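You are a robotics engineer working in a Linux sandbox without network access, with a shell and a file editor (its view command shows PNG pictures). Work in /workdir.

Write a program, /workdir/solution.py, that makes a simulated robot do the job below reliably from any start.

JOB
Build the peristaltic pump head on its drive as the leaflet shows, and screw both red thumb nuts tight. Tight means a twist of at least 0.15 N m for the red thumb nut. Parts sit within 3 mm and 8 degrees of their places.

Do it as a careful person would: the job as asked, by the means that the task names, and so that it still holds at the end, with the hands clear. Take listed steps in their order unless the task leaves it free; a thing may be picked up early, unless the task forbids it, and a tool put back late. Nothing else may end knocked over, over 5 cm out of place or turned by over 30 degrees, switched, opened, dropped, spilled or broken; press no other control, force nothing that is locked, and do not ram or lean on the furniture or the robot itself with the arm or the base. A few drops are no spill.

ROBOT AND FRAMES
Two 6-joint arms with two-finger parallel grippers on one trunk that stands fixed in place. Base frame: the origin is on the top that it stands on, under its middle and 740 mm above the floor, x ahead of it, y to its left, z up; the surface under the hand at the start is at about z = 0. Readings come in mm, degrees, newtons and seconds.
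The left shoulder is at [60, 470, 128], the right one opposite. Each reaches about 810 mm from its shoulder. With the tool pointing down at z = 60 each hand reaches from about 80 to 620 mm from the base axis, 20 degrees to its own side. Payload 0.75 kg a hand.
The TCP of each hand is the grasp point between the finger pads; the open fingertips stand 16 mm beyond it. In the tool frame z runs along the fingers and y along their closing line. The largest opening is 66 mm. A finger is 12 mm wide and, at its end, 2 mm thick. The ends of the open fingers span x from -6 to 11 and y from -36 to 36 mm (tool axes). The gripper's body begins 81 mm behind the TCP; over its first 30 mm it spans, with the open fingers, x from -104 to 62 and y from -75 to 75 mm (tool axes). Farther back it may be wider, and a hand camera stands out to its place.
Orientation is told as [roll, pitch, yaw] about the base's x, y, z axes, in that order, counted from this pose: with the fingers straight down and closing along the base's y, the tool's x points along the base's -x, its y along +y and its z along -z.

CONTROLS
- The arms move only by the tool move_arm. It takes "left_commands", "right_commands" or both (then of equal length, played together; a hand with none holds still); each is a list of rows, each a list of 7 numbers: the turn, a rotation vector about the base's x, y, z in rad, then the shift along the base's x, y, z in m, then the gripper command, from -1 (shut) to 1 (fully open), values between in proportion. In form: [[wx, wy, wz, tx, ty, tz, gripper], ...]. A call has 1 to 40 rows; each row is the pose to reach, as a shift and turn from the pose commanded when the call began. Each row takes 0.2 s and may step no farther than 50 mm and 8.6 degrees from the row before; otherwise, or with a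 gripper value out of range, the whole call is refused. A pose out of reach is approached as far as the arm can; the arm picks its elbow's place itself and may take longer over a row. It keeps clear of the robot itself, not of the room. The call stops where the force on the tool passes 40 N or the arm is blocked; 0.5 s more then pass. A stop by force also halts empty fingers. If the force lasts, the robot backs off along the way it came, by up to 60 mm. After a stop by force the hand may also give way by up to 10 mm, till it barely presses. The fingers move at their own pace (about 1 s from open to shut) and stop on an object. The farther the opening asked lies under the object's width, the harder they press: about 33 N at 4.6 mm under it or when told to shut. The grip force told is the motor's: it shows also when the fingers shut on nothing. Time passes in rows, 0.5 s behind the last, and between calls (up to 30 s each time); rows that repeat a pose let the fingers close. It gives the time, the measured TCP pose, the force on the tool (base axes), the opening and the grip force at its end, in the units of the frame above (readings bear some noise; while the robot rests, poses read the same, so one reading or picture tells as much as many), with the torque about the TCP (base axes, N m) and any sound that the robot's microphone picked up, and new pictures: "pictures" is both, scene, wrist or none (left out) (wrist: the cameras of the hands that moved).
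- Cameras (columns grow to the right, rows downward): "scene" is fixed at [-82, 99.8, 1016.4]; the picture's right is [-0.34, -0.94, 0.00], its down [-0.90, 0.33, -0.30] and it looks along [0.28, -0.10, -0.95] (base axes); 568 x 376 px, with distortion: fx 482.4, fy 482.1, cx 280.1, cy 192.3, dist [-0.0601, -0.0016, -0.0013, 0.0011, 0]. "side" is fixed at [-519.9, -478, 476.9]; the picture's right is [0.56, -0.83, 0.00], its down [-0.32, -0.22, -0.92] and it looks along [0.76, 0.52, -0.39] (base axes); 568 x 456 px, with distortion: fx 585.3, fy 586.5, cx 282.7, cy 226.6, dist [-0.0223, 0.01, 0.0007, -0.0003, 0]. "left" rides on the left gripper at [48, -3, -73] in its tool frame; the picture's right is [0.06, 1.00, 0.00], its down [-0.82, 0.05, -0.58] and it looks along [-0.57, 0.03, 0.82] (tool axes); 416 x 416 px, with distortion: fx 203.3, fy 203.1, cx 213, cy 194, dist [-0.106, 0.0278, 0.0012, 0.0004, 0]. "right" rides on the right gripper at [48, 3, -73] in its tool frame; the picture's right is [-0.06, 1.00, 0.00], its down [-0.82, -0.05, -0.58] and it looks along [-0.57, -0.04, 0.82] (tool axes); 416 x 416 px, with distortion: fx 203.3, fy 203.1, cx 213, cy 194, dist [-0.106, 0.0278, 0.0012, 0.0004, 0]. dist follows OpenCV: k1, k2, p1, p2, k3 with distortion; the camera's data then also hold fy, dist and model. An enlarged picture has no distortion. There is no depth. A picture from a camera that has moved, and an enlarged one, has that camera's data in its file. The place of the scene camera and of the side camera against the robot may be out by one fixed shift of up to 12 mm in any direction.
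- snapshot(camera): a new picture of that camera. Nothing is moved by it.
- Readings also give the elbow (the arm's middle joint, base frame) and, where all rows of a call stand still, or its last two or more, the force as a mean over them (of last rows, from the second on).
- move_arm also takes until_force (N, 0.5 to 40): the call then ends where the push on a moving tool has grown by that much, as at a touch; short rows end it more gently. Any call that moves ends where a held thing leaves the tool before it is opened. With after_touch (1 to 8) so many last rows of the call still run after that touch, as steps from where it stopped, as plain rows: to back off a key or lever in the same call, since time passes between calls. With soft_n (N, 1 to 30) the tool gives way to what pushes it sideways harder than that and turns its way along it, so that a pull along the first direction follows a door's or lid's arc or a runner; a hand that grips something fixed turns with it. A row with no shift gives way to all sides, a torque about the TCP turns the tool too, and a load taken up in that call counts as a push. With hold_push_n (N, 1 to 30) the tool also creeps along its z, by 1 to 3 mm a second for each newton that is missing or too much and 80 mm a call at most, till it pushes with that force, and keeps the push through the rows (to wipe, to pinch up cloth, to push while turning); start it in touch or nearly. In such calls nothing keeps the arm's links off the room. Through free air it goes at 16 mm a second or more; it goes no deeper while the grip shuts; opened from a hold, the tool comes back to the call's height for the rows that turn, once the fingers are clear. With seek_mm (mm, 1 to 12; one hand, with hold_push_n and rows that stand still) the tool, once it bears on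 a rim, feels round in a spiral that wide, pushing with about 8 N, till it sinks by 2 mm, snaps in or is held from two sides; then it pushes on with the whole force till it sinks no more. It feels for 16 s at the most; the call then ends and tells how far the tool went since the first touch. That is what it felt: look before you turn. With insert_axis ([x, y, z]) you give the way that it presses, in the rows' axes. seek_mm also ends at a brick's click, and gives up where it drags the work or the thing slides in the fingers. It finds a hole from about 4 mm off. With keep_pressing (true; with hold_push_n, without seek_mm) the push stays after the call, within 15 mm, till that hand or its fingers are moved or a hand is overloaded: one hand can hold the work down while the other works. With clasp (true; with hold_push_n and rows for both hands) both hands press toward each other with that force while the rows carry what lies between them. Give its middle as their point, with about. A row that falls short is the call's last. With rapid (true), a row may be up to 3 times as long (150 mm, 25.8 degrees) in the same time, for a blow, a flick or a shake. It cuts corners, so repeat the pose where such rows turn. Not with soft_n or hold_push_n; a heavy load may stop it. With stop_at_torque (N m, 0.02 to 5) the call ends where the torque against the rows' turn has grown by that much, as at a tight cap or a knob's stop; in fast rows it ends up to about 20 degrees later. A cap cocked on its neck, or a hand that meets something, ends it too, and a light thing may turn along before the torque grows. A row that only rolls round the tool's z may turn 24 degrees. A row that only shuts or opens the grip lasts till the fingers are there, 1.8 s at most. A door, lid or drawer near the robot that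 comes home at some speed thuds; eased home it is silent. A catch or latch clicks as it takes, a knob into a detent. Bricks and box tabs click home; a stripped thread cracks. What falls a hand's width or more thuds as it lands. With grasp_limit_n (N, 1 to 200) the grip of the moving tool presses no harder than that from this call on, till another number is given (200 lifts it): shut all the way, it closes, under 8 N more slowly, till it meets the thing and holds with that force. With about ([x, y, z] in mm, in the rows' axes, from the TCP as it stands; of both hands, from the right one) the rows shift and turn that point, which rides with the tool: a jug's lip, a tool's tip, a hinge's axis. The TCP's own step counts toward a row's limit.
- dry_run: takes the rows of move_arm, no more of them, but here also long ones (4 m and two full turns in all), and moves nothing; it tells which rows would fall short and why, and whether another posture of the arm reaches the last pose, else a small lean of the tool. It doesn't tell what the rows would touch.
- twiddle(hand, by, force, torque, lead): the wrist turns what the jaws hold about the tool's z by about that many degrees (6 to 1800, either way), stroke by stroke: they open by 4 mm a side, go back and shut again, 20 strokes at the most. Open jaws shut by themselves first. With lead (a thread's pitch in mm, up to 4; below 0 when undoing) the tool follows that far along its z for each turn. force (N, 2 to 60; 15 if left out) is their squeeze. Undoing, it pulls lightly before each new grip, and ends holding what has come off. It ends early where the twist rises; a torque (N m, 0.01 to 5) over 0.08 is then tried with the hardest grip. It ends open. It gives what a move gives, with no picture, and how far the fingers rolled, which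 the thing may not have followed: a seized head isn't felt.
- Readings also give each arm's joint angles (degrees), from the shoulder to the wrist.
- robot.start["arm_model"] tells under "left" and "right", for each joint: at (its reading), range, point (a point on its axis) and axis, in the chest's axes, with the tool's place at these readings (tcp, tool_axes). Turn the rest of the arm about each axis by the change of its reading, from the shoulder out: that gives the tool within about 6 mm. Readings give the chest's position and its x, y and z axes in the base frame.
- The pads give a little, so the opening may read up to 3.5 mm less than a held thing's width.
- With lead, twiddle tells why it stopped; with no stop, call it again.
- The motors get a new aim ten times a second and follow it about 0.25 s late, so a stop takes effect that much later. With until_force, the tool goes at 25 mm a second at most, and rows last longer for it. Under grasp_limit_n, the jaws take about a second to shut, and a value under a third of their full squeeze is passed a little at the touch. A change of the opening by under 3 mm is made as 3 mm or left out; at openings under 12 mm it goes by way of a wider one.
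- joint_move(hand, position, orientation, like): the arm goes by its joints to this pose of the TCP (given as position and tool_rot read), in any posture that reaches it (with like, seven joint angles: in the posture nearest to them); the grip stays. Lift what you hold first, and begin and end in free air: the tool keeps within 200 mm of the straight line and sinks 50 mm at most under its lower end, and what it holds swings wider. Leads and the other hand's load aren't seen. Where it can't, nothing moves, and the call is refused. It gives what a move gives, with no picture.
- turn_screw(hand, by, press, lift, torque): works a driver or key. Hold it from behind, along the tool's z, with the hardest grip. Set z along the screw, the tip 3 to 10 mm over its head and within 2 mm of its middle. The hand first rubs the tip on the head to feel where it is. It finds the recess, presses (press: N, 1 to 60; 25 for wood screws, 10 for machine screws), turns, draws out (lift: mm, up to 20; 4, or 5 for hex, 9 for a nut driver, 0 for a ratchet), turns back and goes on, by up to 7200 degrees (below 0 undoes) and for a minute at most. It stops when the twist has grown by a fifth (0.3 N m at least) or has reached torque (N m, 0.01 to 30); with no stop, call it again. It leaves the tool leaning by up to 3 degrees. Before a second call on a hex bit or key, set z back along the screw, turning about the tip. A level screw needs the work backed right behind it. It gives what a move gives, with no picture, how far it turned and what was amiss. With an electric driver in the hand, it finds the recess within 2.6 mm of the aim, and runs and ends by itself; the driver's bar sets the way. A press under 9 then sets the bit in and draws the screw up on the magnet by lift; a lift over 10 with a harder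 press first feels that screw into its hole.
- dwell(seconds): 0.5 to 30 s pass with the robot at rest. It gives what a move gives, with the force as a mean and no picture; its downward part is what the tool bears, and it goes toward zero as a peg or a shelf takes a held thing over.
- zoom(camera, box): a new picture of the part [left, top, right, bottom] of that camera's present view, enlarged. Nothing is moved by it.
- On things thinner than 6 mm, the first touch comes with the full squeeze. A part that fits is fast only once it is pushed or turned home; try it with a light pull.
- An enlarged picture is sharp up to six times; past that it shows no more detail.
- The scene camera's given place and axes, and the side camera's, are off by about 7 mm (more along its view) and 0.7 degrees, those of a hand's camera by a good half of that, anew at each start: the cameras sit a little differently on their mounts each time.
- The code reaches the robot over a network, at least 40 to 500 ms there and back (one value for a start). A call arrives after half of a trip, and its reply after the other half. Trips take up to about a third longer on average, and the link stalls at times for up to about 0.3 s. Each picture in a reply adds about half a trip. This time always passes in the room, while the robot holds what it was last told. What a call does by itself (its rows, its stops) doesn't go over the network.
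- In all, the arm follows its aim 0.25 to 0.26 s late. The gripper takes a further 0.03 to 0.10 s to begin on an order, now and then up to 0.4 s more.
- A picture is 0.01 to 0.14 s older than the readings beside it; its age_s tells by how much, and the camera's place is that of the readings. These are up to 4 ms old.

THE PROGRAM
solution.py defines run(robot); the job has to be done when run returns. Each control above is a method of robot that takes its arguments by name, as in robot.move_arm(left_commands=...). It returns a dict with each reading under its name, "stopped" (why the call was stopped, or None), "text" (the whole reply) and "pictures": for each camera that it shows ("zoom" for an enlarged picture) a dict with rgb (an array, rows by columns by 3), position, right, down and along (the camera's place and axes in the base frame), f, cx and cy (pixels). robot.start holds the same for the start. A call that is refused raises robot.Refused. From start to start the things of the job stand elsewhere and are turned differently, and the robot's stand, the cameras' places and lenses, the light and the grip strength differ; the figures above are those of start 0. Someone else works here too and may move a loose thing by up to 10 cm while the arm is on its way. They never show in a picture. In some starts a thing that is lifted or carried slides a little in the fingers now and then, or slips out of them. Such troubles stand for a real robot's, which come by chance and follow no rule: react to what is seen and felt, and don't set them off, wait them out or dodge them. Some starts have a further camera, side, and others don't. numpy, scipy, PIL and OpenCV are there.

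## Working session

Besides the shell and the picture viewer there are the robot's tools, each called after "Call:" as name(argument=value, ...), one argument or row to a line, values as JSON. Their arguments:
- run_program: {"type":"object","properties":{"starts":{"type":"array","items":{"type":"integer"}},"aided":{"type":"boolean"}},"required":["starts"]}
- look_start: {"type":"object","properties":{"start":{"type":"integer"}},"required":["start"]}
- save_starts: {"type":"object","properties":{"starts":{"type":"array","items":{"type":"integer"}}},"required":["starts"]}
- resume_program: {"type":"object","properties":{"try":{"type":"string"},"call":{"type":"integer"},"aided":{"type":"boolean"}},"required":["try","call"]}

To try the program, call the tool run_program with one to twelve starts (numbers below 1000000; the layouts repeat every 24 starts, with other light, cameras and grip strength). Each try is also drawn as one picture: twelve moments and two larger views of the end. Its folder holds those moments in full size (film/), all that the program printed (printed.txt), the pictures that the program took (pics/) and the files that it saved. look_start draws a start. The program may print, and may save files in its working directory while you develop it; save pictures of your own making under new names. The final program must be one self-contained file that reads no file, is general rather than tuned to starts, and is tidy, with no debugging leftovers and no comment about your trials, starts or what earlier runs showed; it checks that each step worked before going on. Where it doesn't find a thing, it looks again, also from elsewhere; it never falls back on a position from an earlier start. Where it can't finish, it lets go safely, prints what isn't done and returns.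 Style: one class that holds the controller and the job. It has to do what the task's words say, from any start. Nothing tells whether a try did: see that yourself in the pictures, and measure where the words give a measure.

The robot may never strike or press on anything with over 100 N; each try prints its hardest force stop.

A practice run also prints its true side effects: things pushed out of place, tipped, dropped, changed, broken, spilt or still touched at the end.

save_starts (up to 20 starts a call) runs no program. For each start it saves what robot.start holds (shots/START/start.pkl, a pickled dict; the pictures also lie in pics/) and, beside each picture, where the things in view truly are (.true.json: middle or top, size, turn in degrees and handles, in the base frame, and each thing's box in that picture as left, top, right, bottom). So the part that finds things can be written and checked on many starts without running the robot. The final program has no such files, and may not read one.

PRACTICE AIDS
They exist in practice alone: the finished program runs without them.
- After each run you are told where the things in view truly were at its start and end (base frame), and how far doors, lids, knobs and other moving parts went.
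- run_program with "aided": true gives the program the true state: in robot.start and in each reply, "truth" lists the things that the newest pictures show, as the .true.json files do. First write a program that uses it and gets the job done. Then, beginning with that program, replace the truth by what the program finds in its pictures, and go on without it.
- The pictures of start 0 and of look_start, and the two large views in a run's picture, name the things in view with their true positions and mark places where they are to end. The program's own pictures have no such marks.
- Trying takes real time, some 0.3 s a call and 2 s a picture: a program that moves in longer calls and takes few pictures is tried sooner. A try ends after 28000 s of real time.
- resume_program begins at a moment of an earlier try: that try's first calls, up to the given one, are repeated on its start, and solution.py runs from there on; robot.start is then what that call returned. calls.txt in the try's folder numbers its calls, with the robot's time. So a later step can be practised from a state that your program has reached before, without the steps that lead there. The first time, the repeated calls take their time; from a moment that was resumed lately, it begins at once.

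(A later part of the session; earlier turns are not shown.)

```bash
cd /workdir && cat src/m_control.py
```

```text
# ---------------------------------------------------------------- the controller and the job

ORDER = ["rotor", "roller", "roller", "roller", "roller", "plate", "cassette", "nut", "nut"]
# Where each part goes: rollers and plate on the rotor, the others on the drive.
SEATS = {"rotor": [(0, 0, COLLAR)], "roller": [(*pin, ROTOR_DISC) for pin in PINS], "plate": [(0, 0, ROTOR_HUB)],
         "cassette": [(0, 0, DECK)], "nut": [(0, 0, COLLAR + ROTOR_HUB + 8), (*STUD, DECK + 26)]}
# The heights above its seat at which a part meets the pins or the shaft that it goes on, and its holes.
ENTRIES = {"rotor": (46.5, 23.0), "roller": (26.0,), "plate": (21.0, 6.5), "cassette": (36.5, 14.0)}
HOLES = {"plate": PINS, "cassette": (STUD, *DOWELS)}
# Where a hand goes to look the table over: x, y to its own side, and the way that its camera faces.
LOOKOUTS = [(130, 280, -90), (170, 70, -90), (240, 100, 0), (200, 0, -45), (230, 260, 0), (120, 180, 170),
            (200, 150, 90), (60, 200, -130), (330, 330, 20), (0, 260, 150)]
PITCH = 1.0                       # of the threads (mm)
TIGHT, AMPLE = 0.15, 0.22         # the least twist of a tight nut, and one that leaves no doubt (N m)


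def holes_of(part):
    """Where the mouths of a held part's holes are, in the tool's frame."""
    return carry(part.in_tool, [(*hole, 0.0) for hole in HOLES.get(part.kind, [(0, 0)])])


def entry_of(kind, seat):
    """The height above its seat at which a part first meets what it goes on."""
    return (STUD_TOP if seat[1, 3] else SHAFT_TOP) - seat[2, 3] if kind == "nut" else ENTRIES[kind][0]


class PumpBuilder:
    def __init__(self, robot):
        self.robot = robot
        self.arms = [new_arm(name, robot.start) for name in ("right", "left")]
        self.mast = new_thing("mast", np.eye(4), 15.0)
        self.feet = [new_thing("arm foot", arm.guard.pose, 3.0) for arm in self.arms]
        self.drive = new_thing("drive", np.eye(4))
        self.things, self.mounted, self.last_seen = [self.mast, *self.feet], [], {}
        self.table = None           # a map of where the table is bare
        self.at_work = None         # the arm that isn't parked
        self.released = None        # a part that has left the hand and hasn't been looked for since
        self.done, self.bumps = 0, 0

    def others(self, *spared):
        return [thing for thing in self.things if not any(thing is one for one in spared)]

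    def loose(self, *kinds):
        return [thing for thing in self.things if thing.loose and thing.kind in kinds]

    def wanted(self, colour):
        return [kind for kind in COLOUR if COLOUR[kind] == colour and kind in ORDER[self.done:]]

    def forget(self, part):
        self.things, self.last_seen[part.kind] = self.others(part), middle_of(part)

    def screens(self, *spared):
        return [(thing.shape, thing.pose, min(thing.doubt, 4.0) + 0.4) for thing in self.others(*spared)
                if thing.kind != "rest"]

    # -------- moving

    def heard(self, reply):
        for arm in self.arms:
            take_readings(arm, reply)
        return reply

    def steer(self, arm, stations, opening=None, hold=1, **options):
        """Take the joints through stations, the last of which is held for some rows more; tell why it stopped."""
        if opening is not None:
            arm.asked = opening
        poses, aim, resting = commands(arm, stations)
        poses += poses[-1:] * hold
        stopped = None
        while len(poses) > 1 and not stopped:
            rows, poses = rows_of(poses[:37], arm.asked), poses[36:]
            stopped = self.heard(self.robot.move_arm(**{arm.name + "_commands": rows}, **options))["stopped"]
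        most = give(arm, arm.joints)[1] + 0.005
        arm.lead = np.zeros(6) if stopped else np.clip(aim - 0.3 * resting - 0.7 * arm.joints, -most, most)
        if arm.load and not arm.asked and arm.opening < arm.load.width - 5:
            self.released = self.let_go(arm, 10.0)
            raise RuntimeError("the %s has slipped out of the hand" % self.released.kind)
        return stopped

    def slide(self, arm, goal, pace=10.0, **options):
        return self.steer(arm, joints_along(arm, glide(arm, true_pose(arm), goal, pace)), **options)

    def set_jaws(self, arm, opening):
        self.steer(arm, [arm.joints], opening, hold=0)

    def settle(self, arm, goal, slack, points=((0.0, 0.0, FINGERTIP),)):
        """Edge up to a pose till some points of the tool are within slack (mm) of their places, sideways."""
        for _ in range(6):
            now = true_pose(arm)
            shifts, spin = carry(goal, points) - carry(now, points), gap(now, goal)[3:]
            if np.linalg.norm(shifts[:, :2], axis=1).max() < slack and abs(shifts[0, 2]) < 2 and np.linalg.norm(spin) < 0.016:
                break
            if np.abs(shifts).max() > 5 or np.linalg.norm(spin) > 0.04:
                self.slide(arm, goal, 8.0)
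            else:
                self.steer(arm, [trimmed(arm, np.concatenate([shifts.mean(0), spin]), np.mean(points, axis=0))])
            if arm.force[2] > 16 and true_pose(arm)[2, 3] > goal[2, 3] + 1:
                break

    def press_on(self, arm, goal, force):
        """Move gently to a pose, unless something is in the way; tell by how much the hand stays above it."""
        above = true_pose(arm)[2, 3] - goal[2, 3]
        for _ in range(4):
            before, stopped = above, self.slide(arm, goal, 4.0, until_force=force)
            above = true_pose(arm)[2, 3] - goal[2, 3]
            if above < 1.2 or (stopped and before - above < 1.0):
                break
        return above

    def roll(self, arm, degrees, sink=0.0, **options):
        """Turn the wrist to a roll, after sinking a little if that is asked."""
        joints = trimmed(arm, np.array([0, 0, -sink, 0, 0, 0]), np.zeros(3))
        return self.steer(arm, [joints] * bool(sink) + [rolled(arm, joints, degrees)], hold=0, **options)

    def may_go(self, arm, poses):
        """Whether the robot would follow these poses, which it doesn't where it might meet itself."""
        rows = rows_of(commands(arm, joints_along(arm, poses))[0], arm.asked)
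        return not any(key.endswith("fall short") for key in self.robot.dry_run(**{arm.name + "_commands": rows}))

    def travel(self, arm, goal, opening=None):
        """Go to a pose through the open, once the other arm is out of the way."""
        if self.at_work and self.at_work is not arm:
            self.park(self.at_work)
        self.at_work = arm
        opening = arm.asked if arm.load or opening is None else opening
        path = route(arm, goal, max(opening, arm.opening), self.things)
        if path is None:
            raise RuntimeError("no free way for the %s hand" % arm.name)
        if self.steer(arm, joints_along(arm, path), opening, hold=2):
            self.bumps += 1
            raise (RuntimeError if self.bumps < 4 else LookupError)("the %s hand was stopped on its way" % arm.name)

    def approach(self, arm, part, tool, stop, opening=None):
        """Travel to a stop short of a pose at which to take or put a part; bar that pose if the hand doesn't get there."""
        part.barred.append(tool)
        self.travel(arm, stop, opening)
        part.barred.pop()

    def park(self, arm):
        self.travel(arm, tool_pose([200, 360 * arm.side, 300], -45 * arm.side), FULL_OPENING)
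        self.at_work = None

    def go_over(self, arm, point, height, yaw):
        """Go, fingers down, to the free place nearest to the one above a point."""
        for pose in within_reach(arm, np.array([point[0], point[1], height], float), yaw):
            if room(arm, pose, FULL_OPENING, [*self.things, arm.guard], arm.load) > WIDE_BERTH:
                return self.travel(arm, pose, FULL_OPENING)
        raise RuntimeError("no free place to look from")

    def face(self, point, height):
        """Bring the nearer hand's camera to bear on a point, and give that arm."""
        arm = min(self.arms, key=lambda arm: np.linalg.norm(arm.shoulder - point))
        outward = unit((point - arm.shoulder) * [1, 1, 0])
        self.go_over(arm, point - 0.3 * height * outward, point[2] + height, np.degrees(np.arctan2(outward[1], outward[0])))
        return arm

    # -------- looking

    def seen_by(self, arm, picture):
        view = view_of(picture)
        view.arm, view.joints, view.opening = arm, arm.joints, arm.opening
        placed(view)
        if arm.load:
            view.screens.append((arm.load.shape, view.tool @ arm.load.in_tool, 1.0))
        return view

    def look(self, arm):
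        return self.seen_by(arm, self.robot.snapshot(camera=arm.name)["pictures"][arm.name])

    def zoom(self, arm, point, radius):
        """An enlarged picture of what lies within a radius of a point."""
        lens, size = arm.lens, arm.lens.rgb.shape[0]
        lens.pose = true_pose(arm) @ arm.mount
        ring = project(lens, point + radius * np.vstack([lens.pose[:3, :2].T, -lens.pose[:3, :2].T]))
        half = float(np.clip(np.ptp(ring, axis=0).max() / 2, size / 12, size / 2))
        x, y = np.clip((ring.min(0) + ring.max(0)) / 2, half, size - half).tolist()
        reply = self.robot.zoom(camera=arm.name, box=[x - half, y - half, x + half, y + half])
        return self.seen_by(arm, reply["pictures"]["zoom"])

    def place_camera(self, arm):
        """Find out how the camera sits on the hand; tell whether that worked."""
        mount = camera_mount(arm, self.zoom(arm, carry(true_pose(arm), [0, 0, 8]), 50))
        if mount is not None:
            arm.mount = mount
        return mount is not None

    def sight_drive(self, arm, wide):
        """A sighting of the drive, if the arm's wide view shows its collar or what sits on that."""
        colour, height = ("blue", COLLAR + ROTOR_PIN / 2) if self.mounted else ("brass", COLLAR)
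        for pixel in blobs(wide, colour, DECK)[:3]:
            fit = fit_drive(self.drive.kind, wide, pixel, height)
            if fit.share > LIKELY:
                view = self.zoom(arm, carry(fit.pose, [0, 14, DECK]), 105)
                fit = fit_shape(self.drive.shape, fit.pose, view, (3, 2, 1, 0.6), (3, 3, 4, 3, 3, 3))
                if fit.share > LIKELY:
                    return sighting(view, fit)
        return None

    def survey(self):
        """Look the table over with both hands, and learn from the drive how the arms differ from their readings."""
        for arm in self.arms:
            self.park(arm)
        views, sightings = [], []
        for arm in self.arms:
            known, found = False, None
            for number, (x, y, yaw) in enumerate(LOOKOUTS):
                if number >= 2 and found:
                    break
                self.go_over(arm, (x, y * arm.side), 300, yaw * arm.side)
                known = known or self.place_camera(arm)
                views.append(self.look(arm))
                if number == 0:
                    arm.table = table_colour(views[-1])
                elif known:
                    found = self.sight_drive(arm, views[-1])
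            if not found:
                raise RuntimeError("the %s hand doesn't find the drive" % arm.name)
            sightings.append(found)
            self.things = [*self.others(self.drive), self.drive]
            self.drive.pose = calibrate(self.arms, sightings)
            for height, yaw in ((215, -10), (190, -150)):
                self.go_over(arm, middle_of(self.drive), height, yaw * arm.side)
                view = self.zoom(arm, carry(self.drive.pose, [0, 14, DECK]), 105)
                fit = fit_shape(self.drive.shape, self.drive.pose, view, (16, 8, 4, 2, 1, 0.6), (12, 12, 8, 4, 4, 5))
                if fit.share > LIKELY:
                    sightings.append(sighting(view, fit))
                    self.drive.pose = calibrate(self.arms, sightings)
        self.map_table([placed(view) for view in views])

    def map_table(self, views):
        for view in views:
            self.refresh(self.mast, view, 6.0)
        for arm in self.arms:
            arm.guard.pose[:2, 3] = arm.shoulder[:2] + arm.errors[6:8]
        self.table = chart(views, "table", 0.0, self.screens())
        for kind, stencil, radius, least in (("leaflet", leaflet_stencil, 290, LIKELY), ("rest", rest_stencil, 112, SURE)):
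            agreement, pose = best_match(self.table, stencil, radius)
            if agreement > least:
                self.things.append(new_thing(kind, pose, 10.0 if kind == "leaflet" else 6.0))
        self.take_stock(views)

    def refresh(self, thing, view, doubt):
        """Bring the place of a thing up to date, if a wide view shows it near where it was."""
        reach = thing.doubt + 6
        fit = fit_shape(thing.shape, thing.pose, view, (reach, reach / 2, 2.6, 2.0), (reach, reach, 1.5, 0.3, 0.3, 3),
                        self.screens(thing))
        if fit.share > LIKELY and fit.count > 20:
            thing.pose, thing.doubt = fit.pose, doubt
        elif thing.kind in COLOUR and filled(view, thing.kind, thing.pose, "table") > 0.75:
            self.forget(thing)

    def take_stock(self, views):
        """Note the loose parts that these views show and that aren't known yet."""
        held = [arm.load for arm in self.arms if arm.load]
        if not any(thing.kind == "cassette" for thing in self.things + self.mounted + held):
            agreement, pose = best_match(chart(views, "dark", 24.0, self.screens()), cassette_stencil, 100)
            if agreement > LIKELY:
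                self.things.append(new_thing("cassette", pose, 5.0, True))
        for colour in filter(self.wanted, ("blue", "red", "light")):
            patches = [(rays(view, [pixel])[0, 2], view, pixel) for view in views for pixel in blobs(view, colour)]
            for _, view, pixel in sorted(patches, key=lambda patch: patch[0]):
                place, screens = on_level(view, [pixel], PATCHES[colour][0]), self.screens(*self.loose(*COLOUR))
                twins = [thing for thing in self.things if COLOUR.get(thing.kind) == colour
                         and np.linalg.norm(middle_of(thing) - place) < thing.shape.radius + 2 * thing.doubt]
                if not twins and not screened(place, view.pose[:3, 3], screens + view.screens[2:])[0]:
                    fit = recognise(view, self.wanted(colour), pixel, screens)
                    if fit:
                        self.things.append(new_thing(fit.kind, fit.pose, 5.0, True))

    def review(self, arm, point, *spared):
        """Bring what lies round a point up to date."""
        view = self.look(arm)
        for thing in self.others(*spared, *self.mounted):
            if thing.shape.edges and thing is not self.drive \
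                    and distance(thing.shape.solids, carry(inverse(thing.pose), point)) < 70:
                self.refresh(thing, view, 1.5)
        self.take_stock([view])

    def examine(self, arm, part):
        """Look at a loose part from close by and bring its pose up to date; forget it if it isn't there."""
< truncated lines 281-347 >
...se is not self.drive:
            fit = fit_shape(base.shape, base.pose, self.zoom(arm, middle_of(base), 42), (2, 1, 0.6),
                            (1, 1, 0.5, 0.5, 0.5, 2), self.screens(base))
            if fit.share > LIKELY and fit.count > 60:
                base.pose = fit.pose

    # -------- handling parts

    def stages(self, part, seats):
        """Places on the table to set a part down at, from where a hand can bring it to one of the seats."""
        things, places = self.others(part), []
        for spot in free_spots(self.table, part.shape.radius, self.arms, things):
            for yaw in range(0, SYMMETRY[part.kind], 30):
                place = frame(about_z(yaw), spot - about_z(yaw) @ part.shape.middle * [1, 1, 0])
                onward = best_transfer(self.arms, new_thing(part.kind, place), seats, things, part.kind == "nut")
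                if onward:
                    places.append((onward.cost, place))
        cheapest = min([cost for cost, _ in places], default=0.0)
        return [place for cost, place in places if cost < cheapest + 4]

    def fetch(self, kind, seats):
        """Take one step toward having a part of this kind in a hand."""
        part = self.find(kind)
        way = None
        if not part.doubt or tilt_of(part.pose) < 5:
            way = best_transfer(self.arms, part, seats, self.others(part), kind == "nut")
            if not way or way.cost > 14:
                way = best_transfer(self.arms, part, self.stages(part, seats), self.others(part)) or way
        if way:
            self.take(way.arm, part, way.grip)
        elif part.doubt:
            arm = self.face(middle_of(part), 90)
            if self.examine(arm, part):
                self.review(arm, middle_of(part), part)
        else:
            part.strikes += 3
            if kind == "roller" and tilt_of(part.pose) > 45:
                part.pose = upended(part.shape, part.pose)

    def take(self, arm, part, grip):
        """Pick a part up, unless a close look shows that it has to be done otherwise."""
        expected, kind = part.pose @ grip.tool, part.kind
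        self.approach(arm, part, expected, backed_off(expected, STANDOFF), grip.opening)
        found = self.examine(arm, part)
        self.review(arm, middle_of(part), part)
        tool = part.pose @ grip.tool
        change = gap(expected, tool)
        if not found or part.kind != kind or np.linalg.norm(change[:3]) > 18 or np.linalg.norm(change[3:]) > 0.25 \
                or hold_cost(arm, part, part.pose, tool, grip.opening, self.others(part)) == np.inf:
            return
        if not self.may_go(arm, [backed_off(tool, length) for length in (24, 12, 0, -2)]):
            part.barred.append(tool)
            return
        self.settle(arm, backed_off(tool, 24), 1.0)
        if self.press_on(arm, tool, 14) < 2.5:
            self.settle(arm, tool, 1.5)
            in_tool = inverse(true_pose(arm)) @ part.pose
            self.set_jaws(arm, 0.0)
            if abs(arm.opening + 1.5 - grip.width) < 3:
                in_tool[1, 3] -= carry(in_tool @ grip.tool, [0, 0, 10])[1]
                part.in_tool, part.width, part.opening, part.barred = in_tool, grip.width, grip.opening, []
                arm.load, part.arm, self.things = part, arm, self.others(part)
                self.slide(arm, raised(tool, STANDOFF if lowest(part.shape, part.pose) > DECK else 30))
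                self.check_load(arm)
                return
            self.set_jaws(arm, grip.opening)
        part.barred.append(tool)
        part.doubt, part.strikes = 3.0, part.strikes + 1
        self.slide(arm, backed_off(tool, STANDOFF))

    def let_go(self, arm, lift=STANDOFF):
        part, arm.load = arm.load, None
        part.pose, part.doubt = true_pose(arm) @ part.in_tool, 2.0
        self.things.append(part)
        self.set_jaws(arm, part.opening)
        self.slide(arm, raised(true_pose(arm), lift), hold=2)
        return part

    def set_down(self, arm, places):
        """Put the held part on the table."""
        part = arm.load
        pose = best_put(arm, part, part.in_tool, part.opening, places, self.things)[1]
        if pose is None:
            raise RuntimeError("no place to set the %s down" % part.kind)
        goal = pose @ inverse(part.in_tool)
        self.approach(arm, part, goal, raised(goal, STANDOFF))
        self.check_load(arm)
        goal = pose @ inverse(part.in_tool)
        self.settle(arm, raised(goal, 12), 2.0)
        self.press_on(arm, raised(goal, -12), 10)
        self.let_go(arm)

    def line_up(self, arm, base, seat, height):
        """Hold the part at a height above its seat on the base, by sight; give the tool's pose for the seat."""
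        part, goal = arm.load, None
        for _ in range(3):
            self.check_load(arm)
            self.check_base(arm, base)
            spin, step = yaw_of(inverse(base.pose @ seat) @ true_pose(arm) @ part.in_tool), SYMMETRY[part.kind]
            last = goal
            goal = base.pose @ seat @ frame(about_z(spin if step < 90 else spin - wrap(spin, step))) @ inverse(part.in_tool)
            self.settle(arm, raised(goal, height), 0.6, holes_of(part))
            if last is not None and np.abs(carry(goal, holes_of(part)) - carry(last, holes_of(part))).max() < 1.0:
                break
        return goal

    def insert(self, arm, goal):
        """Lower the held part over its pins, lining it up before each entry; tell whether it went home."""
        entries = ENTRIES[arm.load.kind]
        for entry, following in zip(entries, [*entries[1:], -4.0]):
            self.settle(arm, raised(goal, entry + 3), 0.7, holes_of(arm.load))
            for height in (entry - 6, following + 3):
                if self.press_on(arm, raised(goal, height), 18) > 3.0:
                    return False
        return True

    def seated(self, arm, part, seat, entry):
        """See where a part has come to rest after it was let go; tell whether that is its seat, or a nut's thread."""
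        view = self.zoom(arm, carry(seat, part.shape.middle), part.shape.radius + 14)
        step, spin = SYMMETRY[part.kind], yaw_of(inverse(seat) @ part.pose)
        seat, screens = seat @ frame(about_z(spin - wrap(spin, step))), self.screens(part)
        fit = max((fit_shape(part.shape, raised(seat, height), view, (3, 2, 1, 0.6), (2, 2, 3, 2, 2, 3), screens)
                   for height in np.arange(0, entry + 6, 5)), key=merit)
        if fit.share < LIKELY:
            return False
        part.pose, part.doubt = fit.pose, 0.0
        miss = gap(seat, fit.pose)
        aside, above, tipped = (3.5, entry + 2.0, 0.15) if part.kind == "nut" and entry else (2.0, 2.0, 0.06)
        return np.linalg.norm(miss[:2]) < aside and miss[2] < above and np.linalg.norm(miss[3:5]) < tipped

    def start_nut(self, arm, goal, entry):
        """Set the held nut on its thread and give it a first turn; tell whether it went on."""
        self.settle(arm, raised(goal, entry + 3), 0.6, holes_of(arm.load))
        if self.press_on(arm, raised(goal, entry - 6), 12) > 3.5:
            return False
        self.roll(arm, sweep(arm, arm.opening, self.others(self.drive, *self.mounted))[1], 1.0, stop_at_torque=0.2)
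        return True

    def mount(self, arm, base, seats):
        """Put the held part on one of the seats, or else on the table."""
        part, places = arm.load, [base.pose @ seat for seat in seats]
        cost, pose, place = best_put(arm, part, part.in_tool, part.opening, places, self.things)
        if cost < 14 and (part.kind != "nut" or tilt_of(part.in_tool) > 174):
            seat = next(seat for seat, one in zip(seats, places) if one is place)
            goal, entry = pose @ inverse(part.in_tool), entry_of(part.kind, seat)
            self.approach(arm, part, goal, raised(goal, entry + 14))
            for _ in range(4):
                goal = self.line_up(arm, base, seat, entry + 4)
                if self.start_nut(arm, goal, entry) if part.kind == "nut" else self.insert(arm, goal):
                    self.released = self.let_go(arm, 12.0 if part.kind == "nut" else STANDOFF)
                    return
                self.slide(arm, raised(goal, entry + 8), 6.0)
        self.set_down(arm, self.stages(part, places))

    def inspect(self, arm, part, base, seats):
        """Tell whether the part that has left the hand is on one of the seats, looking from elsewhere if need be."""
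        def aside(seat):
            return np.linalg.norm((base.pose @ seat - part.pose)[:2, 3])

        part.seat = min(seats, key=aside)
        for attempt in range(3 if aside(part.seat) < 25 else 0):
            if attempt == 2:
                self.go_over(arm, part.pose[:3, 3], SHAFT_TOP + 60, heading_of(true_pose(arm)) + 60)
            if attempt:
                self.check_base(arm, base)
            if self.seated(arm, part, base.pose @ part.seat, entry_of(part.kind, part.seat)):
                return True
        if part.doubt:
            self.forget(part)
        return False

    def accept(self, part):
        """Count a part as a piece of the drive from now on."""
        part.loose = False
        self.mounted.append(part)
        if "drive with " + part.kind in SHAPES:
            self.things, self.drive.kind = self.others(*self.mounted), "drive with " + part.kind
            self.drive.shape = SHAPES[self.drive.kind]

    def fit_part(self, kind):
        """Fit one part of a kind, starting over after each setback."""
        base = self.mounted[0] if kind in ("roller", "plate") else self.drive
        taken = [tuple(part.seat[:3, 3]) for part in self.mounted if part.kind == kind]
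        seats = [frame(None, offset) for offset in SEATS[kind] if offset not in taken]
        for _ in range(40):
            try:
                if self.released:
                    part = self.released
                    on_seat, self.released = self.inspect(self.at_work, part, base, seats), None
                    if on_seat:
                        return self.accept(part)
                elif self.at_work and self.at_work.load:
                    self.mount(self.at_work, base, seats)
                else:
                    self.fetch(kind, [base.pose @ seat for seat in seats])
            except RuntimeError as setback:
                print(setback)
        raise LookupError("the %s doesn't go on" % kind)

    # -------- tightening the nuts

    def grip_nut(self, arm, nut, roll):
        """Turn the open hand back to a roll of its wrist, and take the nut anew where it is seen."""
        self.roll(arm, roll)
        fit = fit_shape(nut.shape, nut.pose, self.zoom(arm, middle_of(nut), 26), (4, 2, 1, 0.6), (2, 2, 1, 0.5, 0.5, 3))
        if fit.share < LIKELY:
            raise RuntimeError("the nut isn't made out on its thread")
        nut.pose = frame(None, fit.pose[:3, 3])
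        tool = tool_pose(nut.pose[:3, 3] + (FINGERTIP + 4.5) * UP, heading_of(true_pose(arm)))
        self.settle(arm, tool @ frame(None, (-1.2, 0, 0)), 0.9)
        self.set_jaws(arm, 0.0)

    def stroke(self, arm, nut, last, level, twists):
        """Turn the gripped nut on, by small steps near the level of its seat; give the twists with which it resists."""
        resisted, step = [], 12.0
        while roll_of(arm) < last - 4 and len(resisted) < 10 and sum(np.greater(resisted, AMPLE)) < 2:
            if abs(arm.opening + 1.5 - nut.width) > 3:
                raise RuntimeError("the fingers have lost the nut")
            start = roll_of(arm)
            if step > 40:
                self.roll(arm, min(start + step, last), 1.0, stop_at_torque=0.2)
            else:
                self.roll(arm, min(start + step, last))
            nut.pose[2, 3] = max(nut.pose[2, 3] - PITCH * (roll_of(arm) - start) / 360, level)
            excess = arm.twist - np.median(twists)
            if excess > 0.1:
                resisted.append(excess)
                step = 6.0
            else:
                twists.append(arm.twist)
                step = max(30.0, 360 * (nut.pose[2, 3] - level - 0.5) / PITCH) if step >= 30 else 30.0
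        return resisted

    def run_down(self, arm, nut, level):
        """Screw a nut down stroke by stroke; tell whether it has borne the twist that makes it tight."""
        low, high = sweep(arm, nut.opening, self.others(self.drive, *self.mounted))
        twists, resisted = [0.04], []
        for _ in range(4 + int(15 * 360 / max(high - low, 40))):
            self.grip_nut(arm, nut, low)
            resisted += self.stroke(arm, nut, high, level, twists)
            self.set_jaws(arm, nut.opening)
            if sum(np.greater(resisted, AMPLE)) >= 2 or len(resisted) >= 30:
                break
        return sum(np.greater(resisted, AMPLE)) >= 2 or sum(np.greater(resisted, TIGHT + 0.02)) >= 6

    def tighten(self, nut):
        """Screw a nut that sits on its thread tight, and see that it is down on its seat."""
        arm, seat, tight = nut.arm, nut.seat, False
        for _ in range(6):
            try:
                self.slide(arm, raised(true_pose(arm), max(0.0, nut.pose[2, 3] + 40 - true_pose(arm)[2, 3])))
                self.travel(arm, next(within_reach(arm, nut.pose[:3, 3] + 42 * UP, heading_of(true_pose(arm)))), nut.opening)
                self.check_base(arm, self.drive)
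                if tight and self.seated(arm, nut, self.drive.pose @ seat, 0.0):
                    return
                tight = self.run_down(arm, nut, carry(self.drive.pose, seat[:3, 3])[2])
            except RuntimeError as setback:
                print(setback)
                if arm.opening > nut.width / 2:
                    self.set_jaws(arm, nut.opening)
        raise LookupError("a nut isn't tight on its seat")

    # -------- the job

    def build(self):
        if self.table is None:
            self.survey()
        while self.done < len(ORDER):
            self.fit_part(ORDER[self.done])
            if ORDER[self.done] == "nut":
                self.tighten(self.mounted[-1])
            self.done += 1
            self.things = self.others(*self.loose(*set(ORDER) - set(ORDER[self.done:])))

    def withdraw(self, arm):
        """Put down what the hand still holds, and take it away from the work."""
        if arm.load:
            spots = free_spots(self.table, arm.load.shape.radius, self.arms, self.things)
            self.set_down(arm, [frame(None, spot) for spot in spots])
        self.park(arm)

    def work(self):
        setbacks = (LookupError, RuntimeError, self.robot.Refused)
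        try:
            self.build()
        except setbacks as trouble:
            print("Gave up: %s. Not done: %s." % (trouble, ", ".join(ORDER[self.done:])))
        for _ in range(3):
            try:
                if self.at_work:
                    self.withdraw(self.at_work)
            except setbacks as trouble:
                print(trouble)


def run(robot):
    PumpBuilder(robot).work()
```

```bash
cd /workdir && sed -n 278,350p src/m_control.py; cat devtail.py
```

```text
    def examine(self, arm, part):
        """Look at a loose part from close by and bring its pose up to date; forget it if it isn't there."""
        view = self.zoom(arm, middle_of(part), part.shape.radius + 14 + 3 * part.doubt)
        screens = [(thing.shape, thing.pose, 0.5) for thing in self.others(part) if not thing.loose]
        upright = tilt_of(part.pose) < 5
        guess = frame(about_z(yaw_of(part.pose)), part.pose[:3, 3]) if upright else part.pose
        spread = (8, 8, 4, 1.5, 1.5, 8) if upright else (8, 8, 4, 6, 6, 8)
        spins = (0, 6, -6) if part.kind == "cassette" else (0,)
        fit = best_fit(part.kind, [guess @ frame(about_z(spin)) for spin in spins], view, 5 + 2 * part.doubt, spread, screens)
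        kinds = self.wanted(COLOUR.get(part.kind))
        if kinds and not (upright and fit.share > (SURE if len(kinds) == 1 else 0.88) and filled(view, part.kind, fit.pose) > 0.6):
            near = [pixel for pixel in blobs(view, COLOUR[part.kind])
                    if np.linalg.norm(on_level(view, [pixel], middle_of(part)[2]) - middle_of(part)) < 35]
            other = recognise(view, kinds, near[0], screens) if near else None
            if other and other.merit > merit(fit):
                fit, part.kind, part.shape = other, other.kind, SHAPES[other.kind]
        if fit.share < LIKELY:
            self.forget(part)
            return False
        part.pose, part.doubt = likewise(part, fit.pose), 0.0
        return True

    def find(self, kind):
        """The likeliest loose part of a kind; if none is known, the hands go looking for one."""
        def known():
            return [part for part in self.loose(kind) if part.strikes < 6]

        if not known() and kind in self.last_seen:
            self.take_stock([self.look(self.face(self.last_seen.pop(kind) * [1, 1, 0], 240))])
        for part in self.loose(*self.wanted(COLOUR.get(kind))):
            if not known() and part.doubt:
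                self.examine(self.face(middle_of(part), 90), part)
        for lookouts, height in ((LOOKOUTS[:2], 300), (LOOKOUTS[2:], 240)):
            for arm in sorted(self.arms, key=lambda arm: arm is not self.at_work):
                for x, y, yaw in lookouts:
                    if not known():
                        self.go_over(arm, (x, y * arm.side), height, yaw * arm.side)
                        self.take_stock([self.look(arm)])
        if not known():
            raise LookupError("no %s is to be seen that a hand can take" % kind)
        return min(known(), key=lambda part: (part.strikes // 2, part.pose[2, 3] < DECK / 2, tilt_of(part.pose) > 45))

    def check_load(self, arm):
        """See how the held part sits in the fingers."""
        part = arm.load
        view = self.zoom(arm, carry(true_pose(arm) @ part.in_tool, part.shape.middle), part.shape.radius + 10)
        view.pose, view.screens = arm.mount, [(finger, np.eye(4), margin) for finger, _, margin in view.screens[:2]]
        fit = fit_held(part, view)
        if fit.share > LIKELY:
            part.in_tool = fit.pose

    def move_drive(self, pose):
        shift = pose @ inverse(self.drive.pose)
        for thing in [self.drive, *self.mounted]:
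            thing.pose = shift @ thing.pose

    def check_base(self, arm, base):
        """See where the drive, with all that is on it, is from here; and the rotor, if that is the base."""
        view = self.zoom(arm, carry(self.drive.pose, [0, 14, DECK]), 90)
        fit = fit_shape(self.drive.shape, self.drive.pose, view, (5, 2.5, 1, 0.6), (3, 3, 1.5, 0.5, 0.5, 2),
                        self.screens(self.drive))
        if fit.share < LIKELY:
            arm = self.face(self.drive.pose[:3, 3], 270)
            seen = self.sight_drive(arm, self.look(arm))
            if seen:
                self.move_drive(true_pose(arm) @ seen.in_tool)
            raise RuntimeError("the drive had to be looked for anew")
        self.move_drive(fit.pose)
        if base is not self.drive:
            fit = fit_shape(base.shape, base.pose, self.zoom(arm, middle_of(base), 42), (2, 1, 0.6),
                            (1, 1, 0.5, 0.5, 0.5, 2), self.screens(base))
            if fit.share > LIKELY and fit.count > 60:
import pickle, time, traceback, functools
class Logged:
    def __init__(s, robot):
        s._r = robot; s.start = robot.start; s.Refused = robot.Refused; s.log = [dict(call='start', r=robot.start)]; s.n = 0; s.lines = []; s.depth = 0
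    def __getattr__(s, name):
        f = getattr(s._r, name)
        def g(**k):
            s.n += 1
            try: r = f(**k)
            except s.Refused as e:
                s.log.append(dict(call=name, n=s.n, k=k, refused=str(e))); s.say('REFUSED', name, str(e)[:200]); raise
            s.log.append(dict(call=name, n=s.n, k=k, r=r))
            if name not in ('move_arm', 'zoom', 'snapshot', 'dry_run'): s.say(name, k, r['text'][:0], r.get('stopped'))
            return r
        return g
    def say(s, *a): s.lines.append('%3d ' % s.n + ' ' * s.depth + ' '.join(str(x) for x in a))
    def note(s, tag, **k): s.log.append(dict(call='note', n=s.n, tag=tag, **k))
    def save(s):
        pickle.dump(s.log, open('log.pkl', 'wb')); open('trace.txt', 'w').write('\n'.join(s.lines) + '\n')
R = None
np.set_printoptions(precision=1, suppress=True, linewidth=200)
DEG = np.array([1, 1, 1] + [57.3] * 3)
def brief(x):
    if isinstance(x, SimpleNamespace):
        if hasattr(x, 'shoulder'): return x.name[0].upper()
        if hasattr(x, 'count'): return 'fit %.2f/%d' % (x.share, x.count)
        if hasattr(x, 'kind'): return '%s%s' % (x.kind, x.pose[:3, 3])
        if hasattr(x, 'style'): return 'grip%s/%d' % (x.style, x.yaw)
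        return '.'
    if isinstance(x, np.ndarray): return str(x[:3, 3]) if x.shape == (4, 4) else str(x) if x.size < 7 else '.'
    if isinstance(x, float): return '%.1f' % x
    if isinstance(x, (list, tuple)): return '[%s]' % ' '.join(brief(y) for y in x) if len(x) < 4 else '[%d]' % len(x)
    if isinstance(x, dict): return '.'
    return str(x)
def traced(name, f):
    @functools.wraps(f)
    def g(self, *a, **k):
        R.say('>' + name, *[brief(x) for x in a]); R.depth += 1
        try: r = f(self, *a, **k)
        finally: R.depth -= 1
        if r is not None: R.say('<' + name, brief(r))
        return r
    return g
def instrument():
    global fit_shape, best_fit, calibrate
    quiet = {'refresh', 'heard', 'others', 'screens', 'slide', 'seen_by', 'look', 'zoom', 'loose', 'move', 'steer', 'set_jaws', 'move_drive', 'roll', 'wanted', 'approach'}
    for n, f in list(vars(PumpBuilder).items()):
        if callable(f) and n[0] != '_' and n not in quiet: setattr(PumpBuilder, n, traced(n, f))
    fp = PumpBuilder.fit_part
    def fit_part(self, kind): checkpoint(self); return fp(self, kind)
    PumpBuilder.fit_part = fit_part
    so = PumpBuilder.tighten
    def tighten(self, nut): checkpoint(self); return so(self, nut)
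    PumpBuilder.tighten = tighten
    mv = PumpBuilder.steer
    def steer(self, arm, st, opening=None, hold=1, **o):
        p0 = true_pose(arm); r = mv(self, arm, st, opening, hold, **o); p = true_pose(arm)
        R.say('mv', len(st), 'went', gap(p0, p)[:3], 'off', gap(true_pose(arm, st[-1]), p) * DEG, 'F', arm.force, 'w', arm.opening, 'j%.0f M%.2f' % (roll_of(arm), arm.twist), *o.values(), (r or '')[13:70])
        return r
    PumpBuilder.steer = steer
    state = dict(inside=0); fs, bf, cb = fit_shape, best_fit, calibrate
    def rec(kind, guess, view, r, t0):
        R.say('fit', kind, '%.2f/%d' % (r.share, r.count), 'at', r.pose[:3, 3], 'yaw %.1f tilt %.1f' % (yaw_of(r.pose), tilt_of(r.pose)), 'd', gap(guess, r.pose) * DEG, 'err', np.array2string(r.error, precision=2), '%.1fs' % (time.process_time() - t0))
        m = r.match
        if m: R.note('fit', kind=kind, rgb=view.rgb.astype(np.uint8), px=project(view, carry(r.pose, m.points)), good=(np.abs(misses(m, r.pose)) < m.slack) & (m.weight > .25), share=r.share, pose=r.pose, guess=guess,
                     view={k: v for k, v in vars(view).items() if k in ('pose', 'focal', 'centre', 'dist', 'opening', 'tool')})
    def fit_shape(shape, guess, view, *a):
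        t0 = time.process_time(); r = fs(shape, guess, view, *a)
        if not state['inside']: rec(([k for k, v in SHAPES.items() if v is shape] + ['fingers'])[0], guess, view, r, t0)
        return r
    def best_fit(kind, guesses, view, *a):
        t0 = time.process_time(); state['inside'] += 1
        try: r = bf(kind, guesses, view, *a)
        finally: state['inside'] -= 1
        rec(kind + '*', guesses[0], view, r, t0); return r
    def calibrate(arms, sightings):
        d = cb(arms, sightings)
        R.say('cal', d[:2, 3], '%.1f' % yaw_of(d), *[gap(d, true_pose(s.arm, s.joints) @ s.in_tool) * DEG for s in sightings[-3:]]); return d
    globals().update(fit_shape=fit_shape, best_fit=best_fit, calibrate=calibrate)
def checkpoint(B, extra=None):
    R.say('CHECKPOINT', R.n + BASE_CALL); pickle.dump(({k: v for k, v in vars(B).items() if k != 'robot'}, extra), open('ckpt_%d.pkl' % (R.n + BASE_CALL), 'wb'))
def restore(B, path):
    global BASE_CALL
    d, extra = pickle.load(open(path, 'rb')); vars(B).update(d); BASE_CALL = int(path.split('_')[-1][:-4])
    for t in B.things + B.mounted + [a.load for a in B.arms if a.load]: t.shape = SHAPES[t.kind]; vars(t).setdefault('strikes', 0)
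    return extra
BASE_CALL = 0
def run(robot):
    global R
    R = Logged(robot); instrument(); B = PumpBuilder.__new__(PumpBuilder) if 'RESUME' in globals() else PumpBuilder(R); B.robot = R
    import builtins; globals()['print'] = lambda *a: (R.say('PRINT', *a), R.lines.count('') < 6 and (R.lines.append(''), builtins.print(*[str(x)[:70] for x in a])))
    try: dev(B)
    except Exception: R.say(traceback.format_exc()); print(traceback.format_exc()[-200:])
    finally:
        R.say('cpu %.0f' % time.process_time()); R.save()
        pickle.dump({k: v for k, v in vars(B).items() if k != 'robot'}, open('state.pkl', 'wb'))
def dev(B):
    B.work(); import builtins; builtins.print('done', B.done)
```

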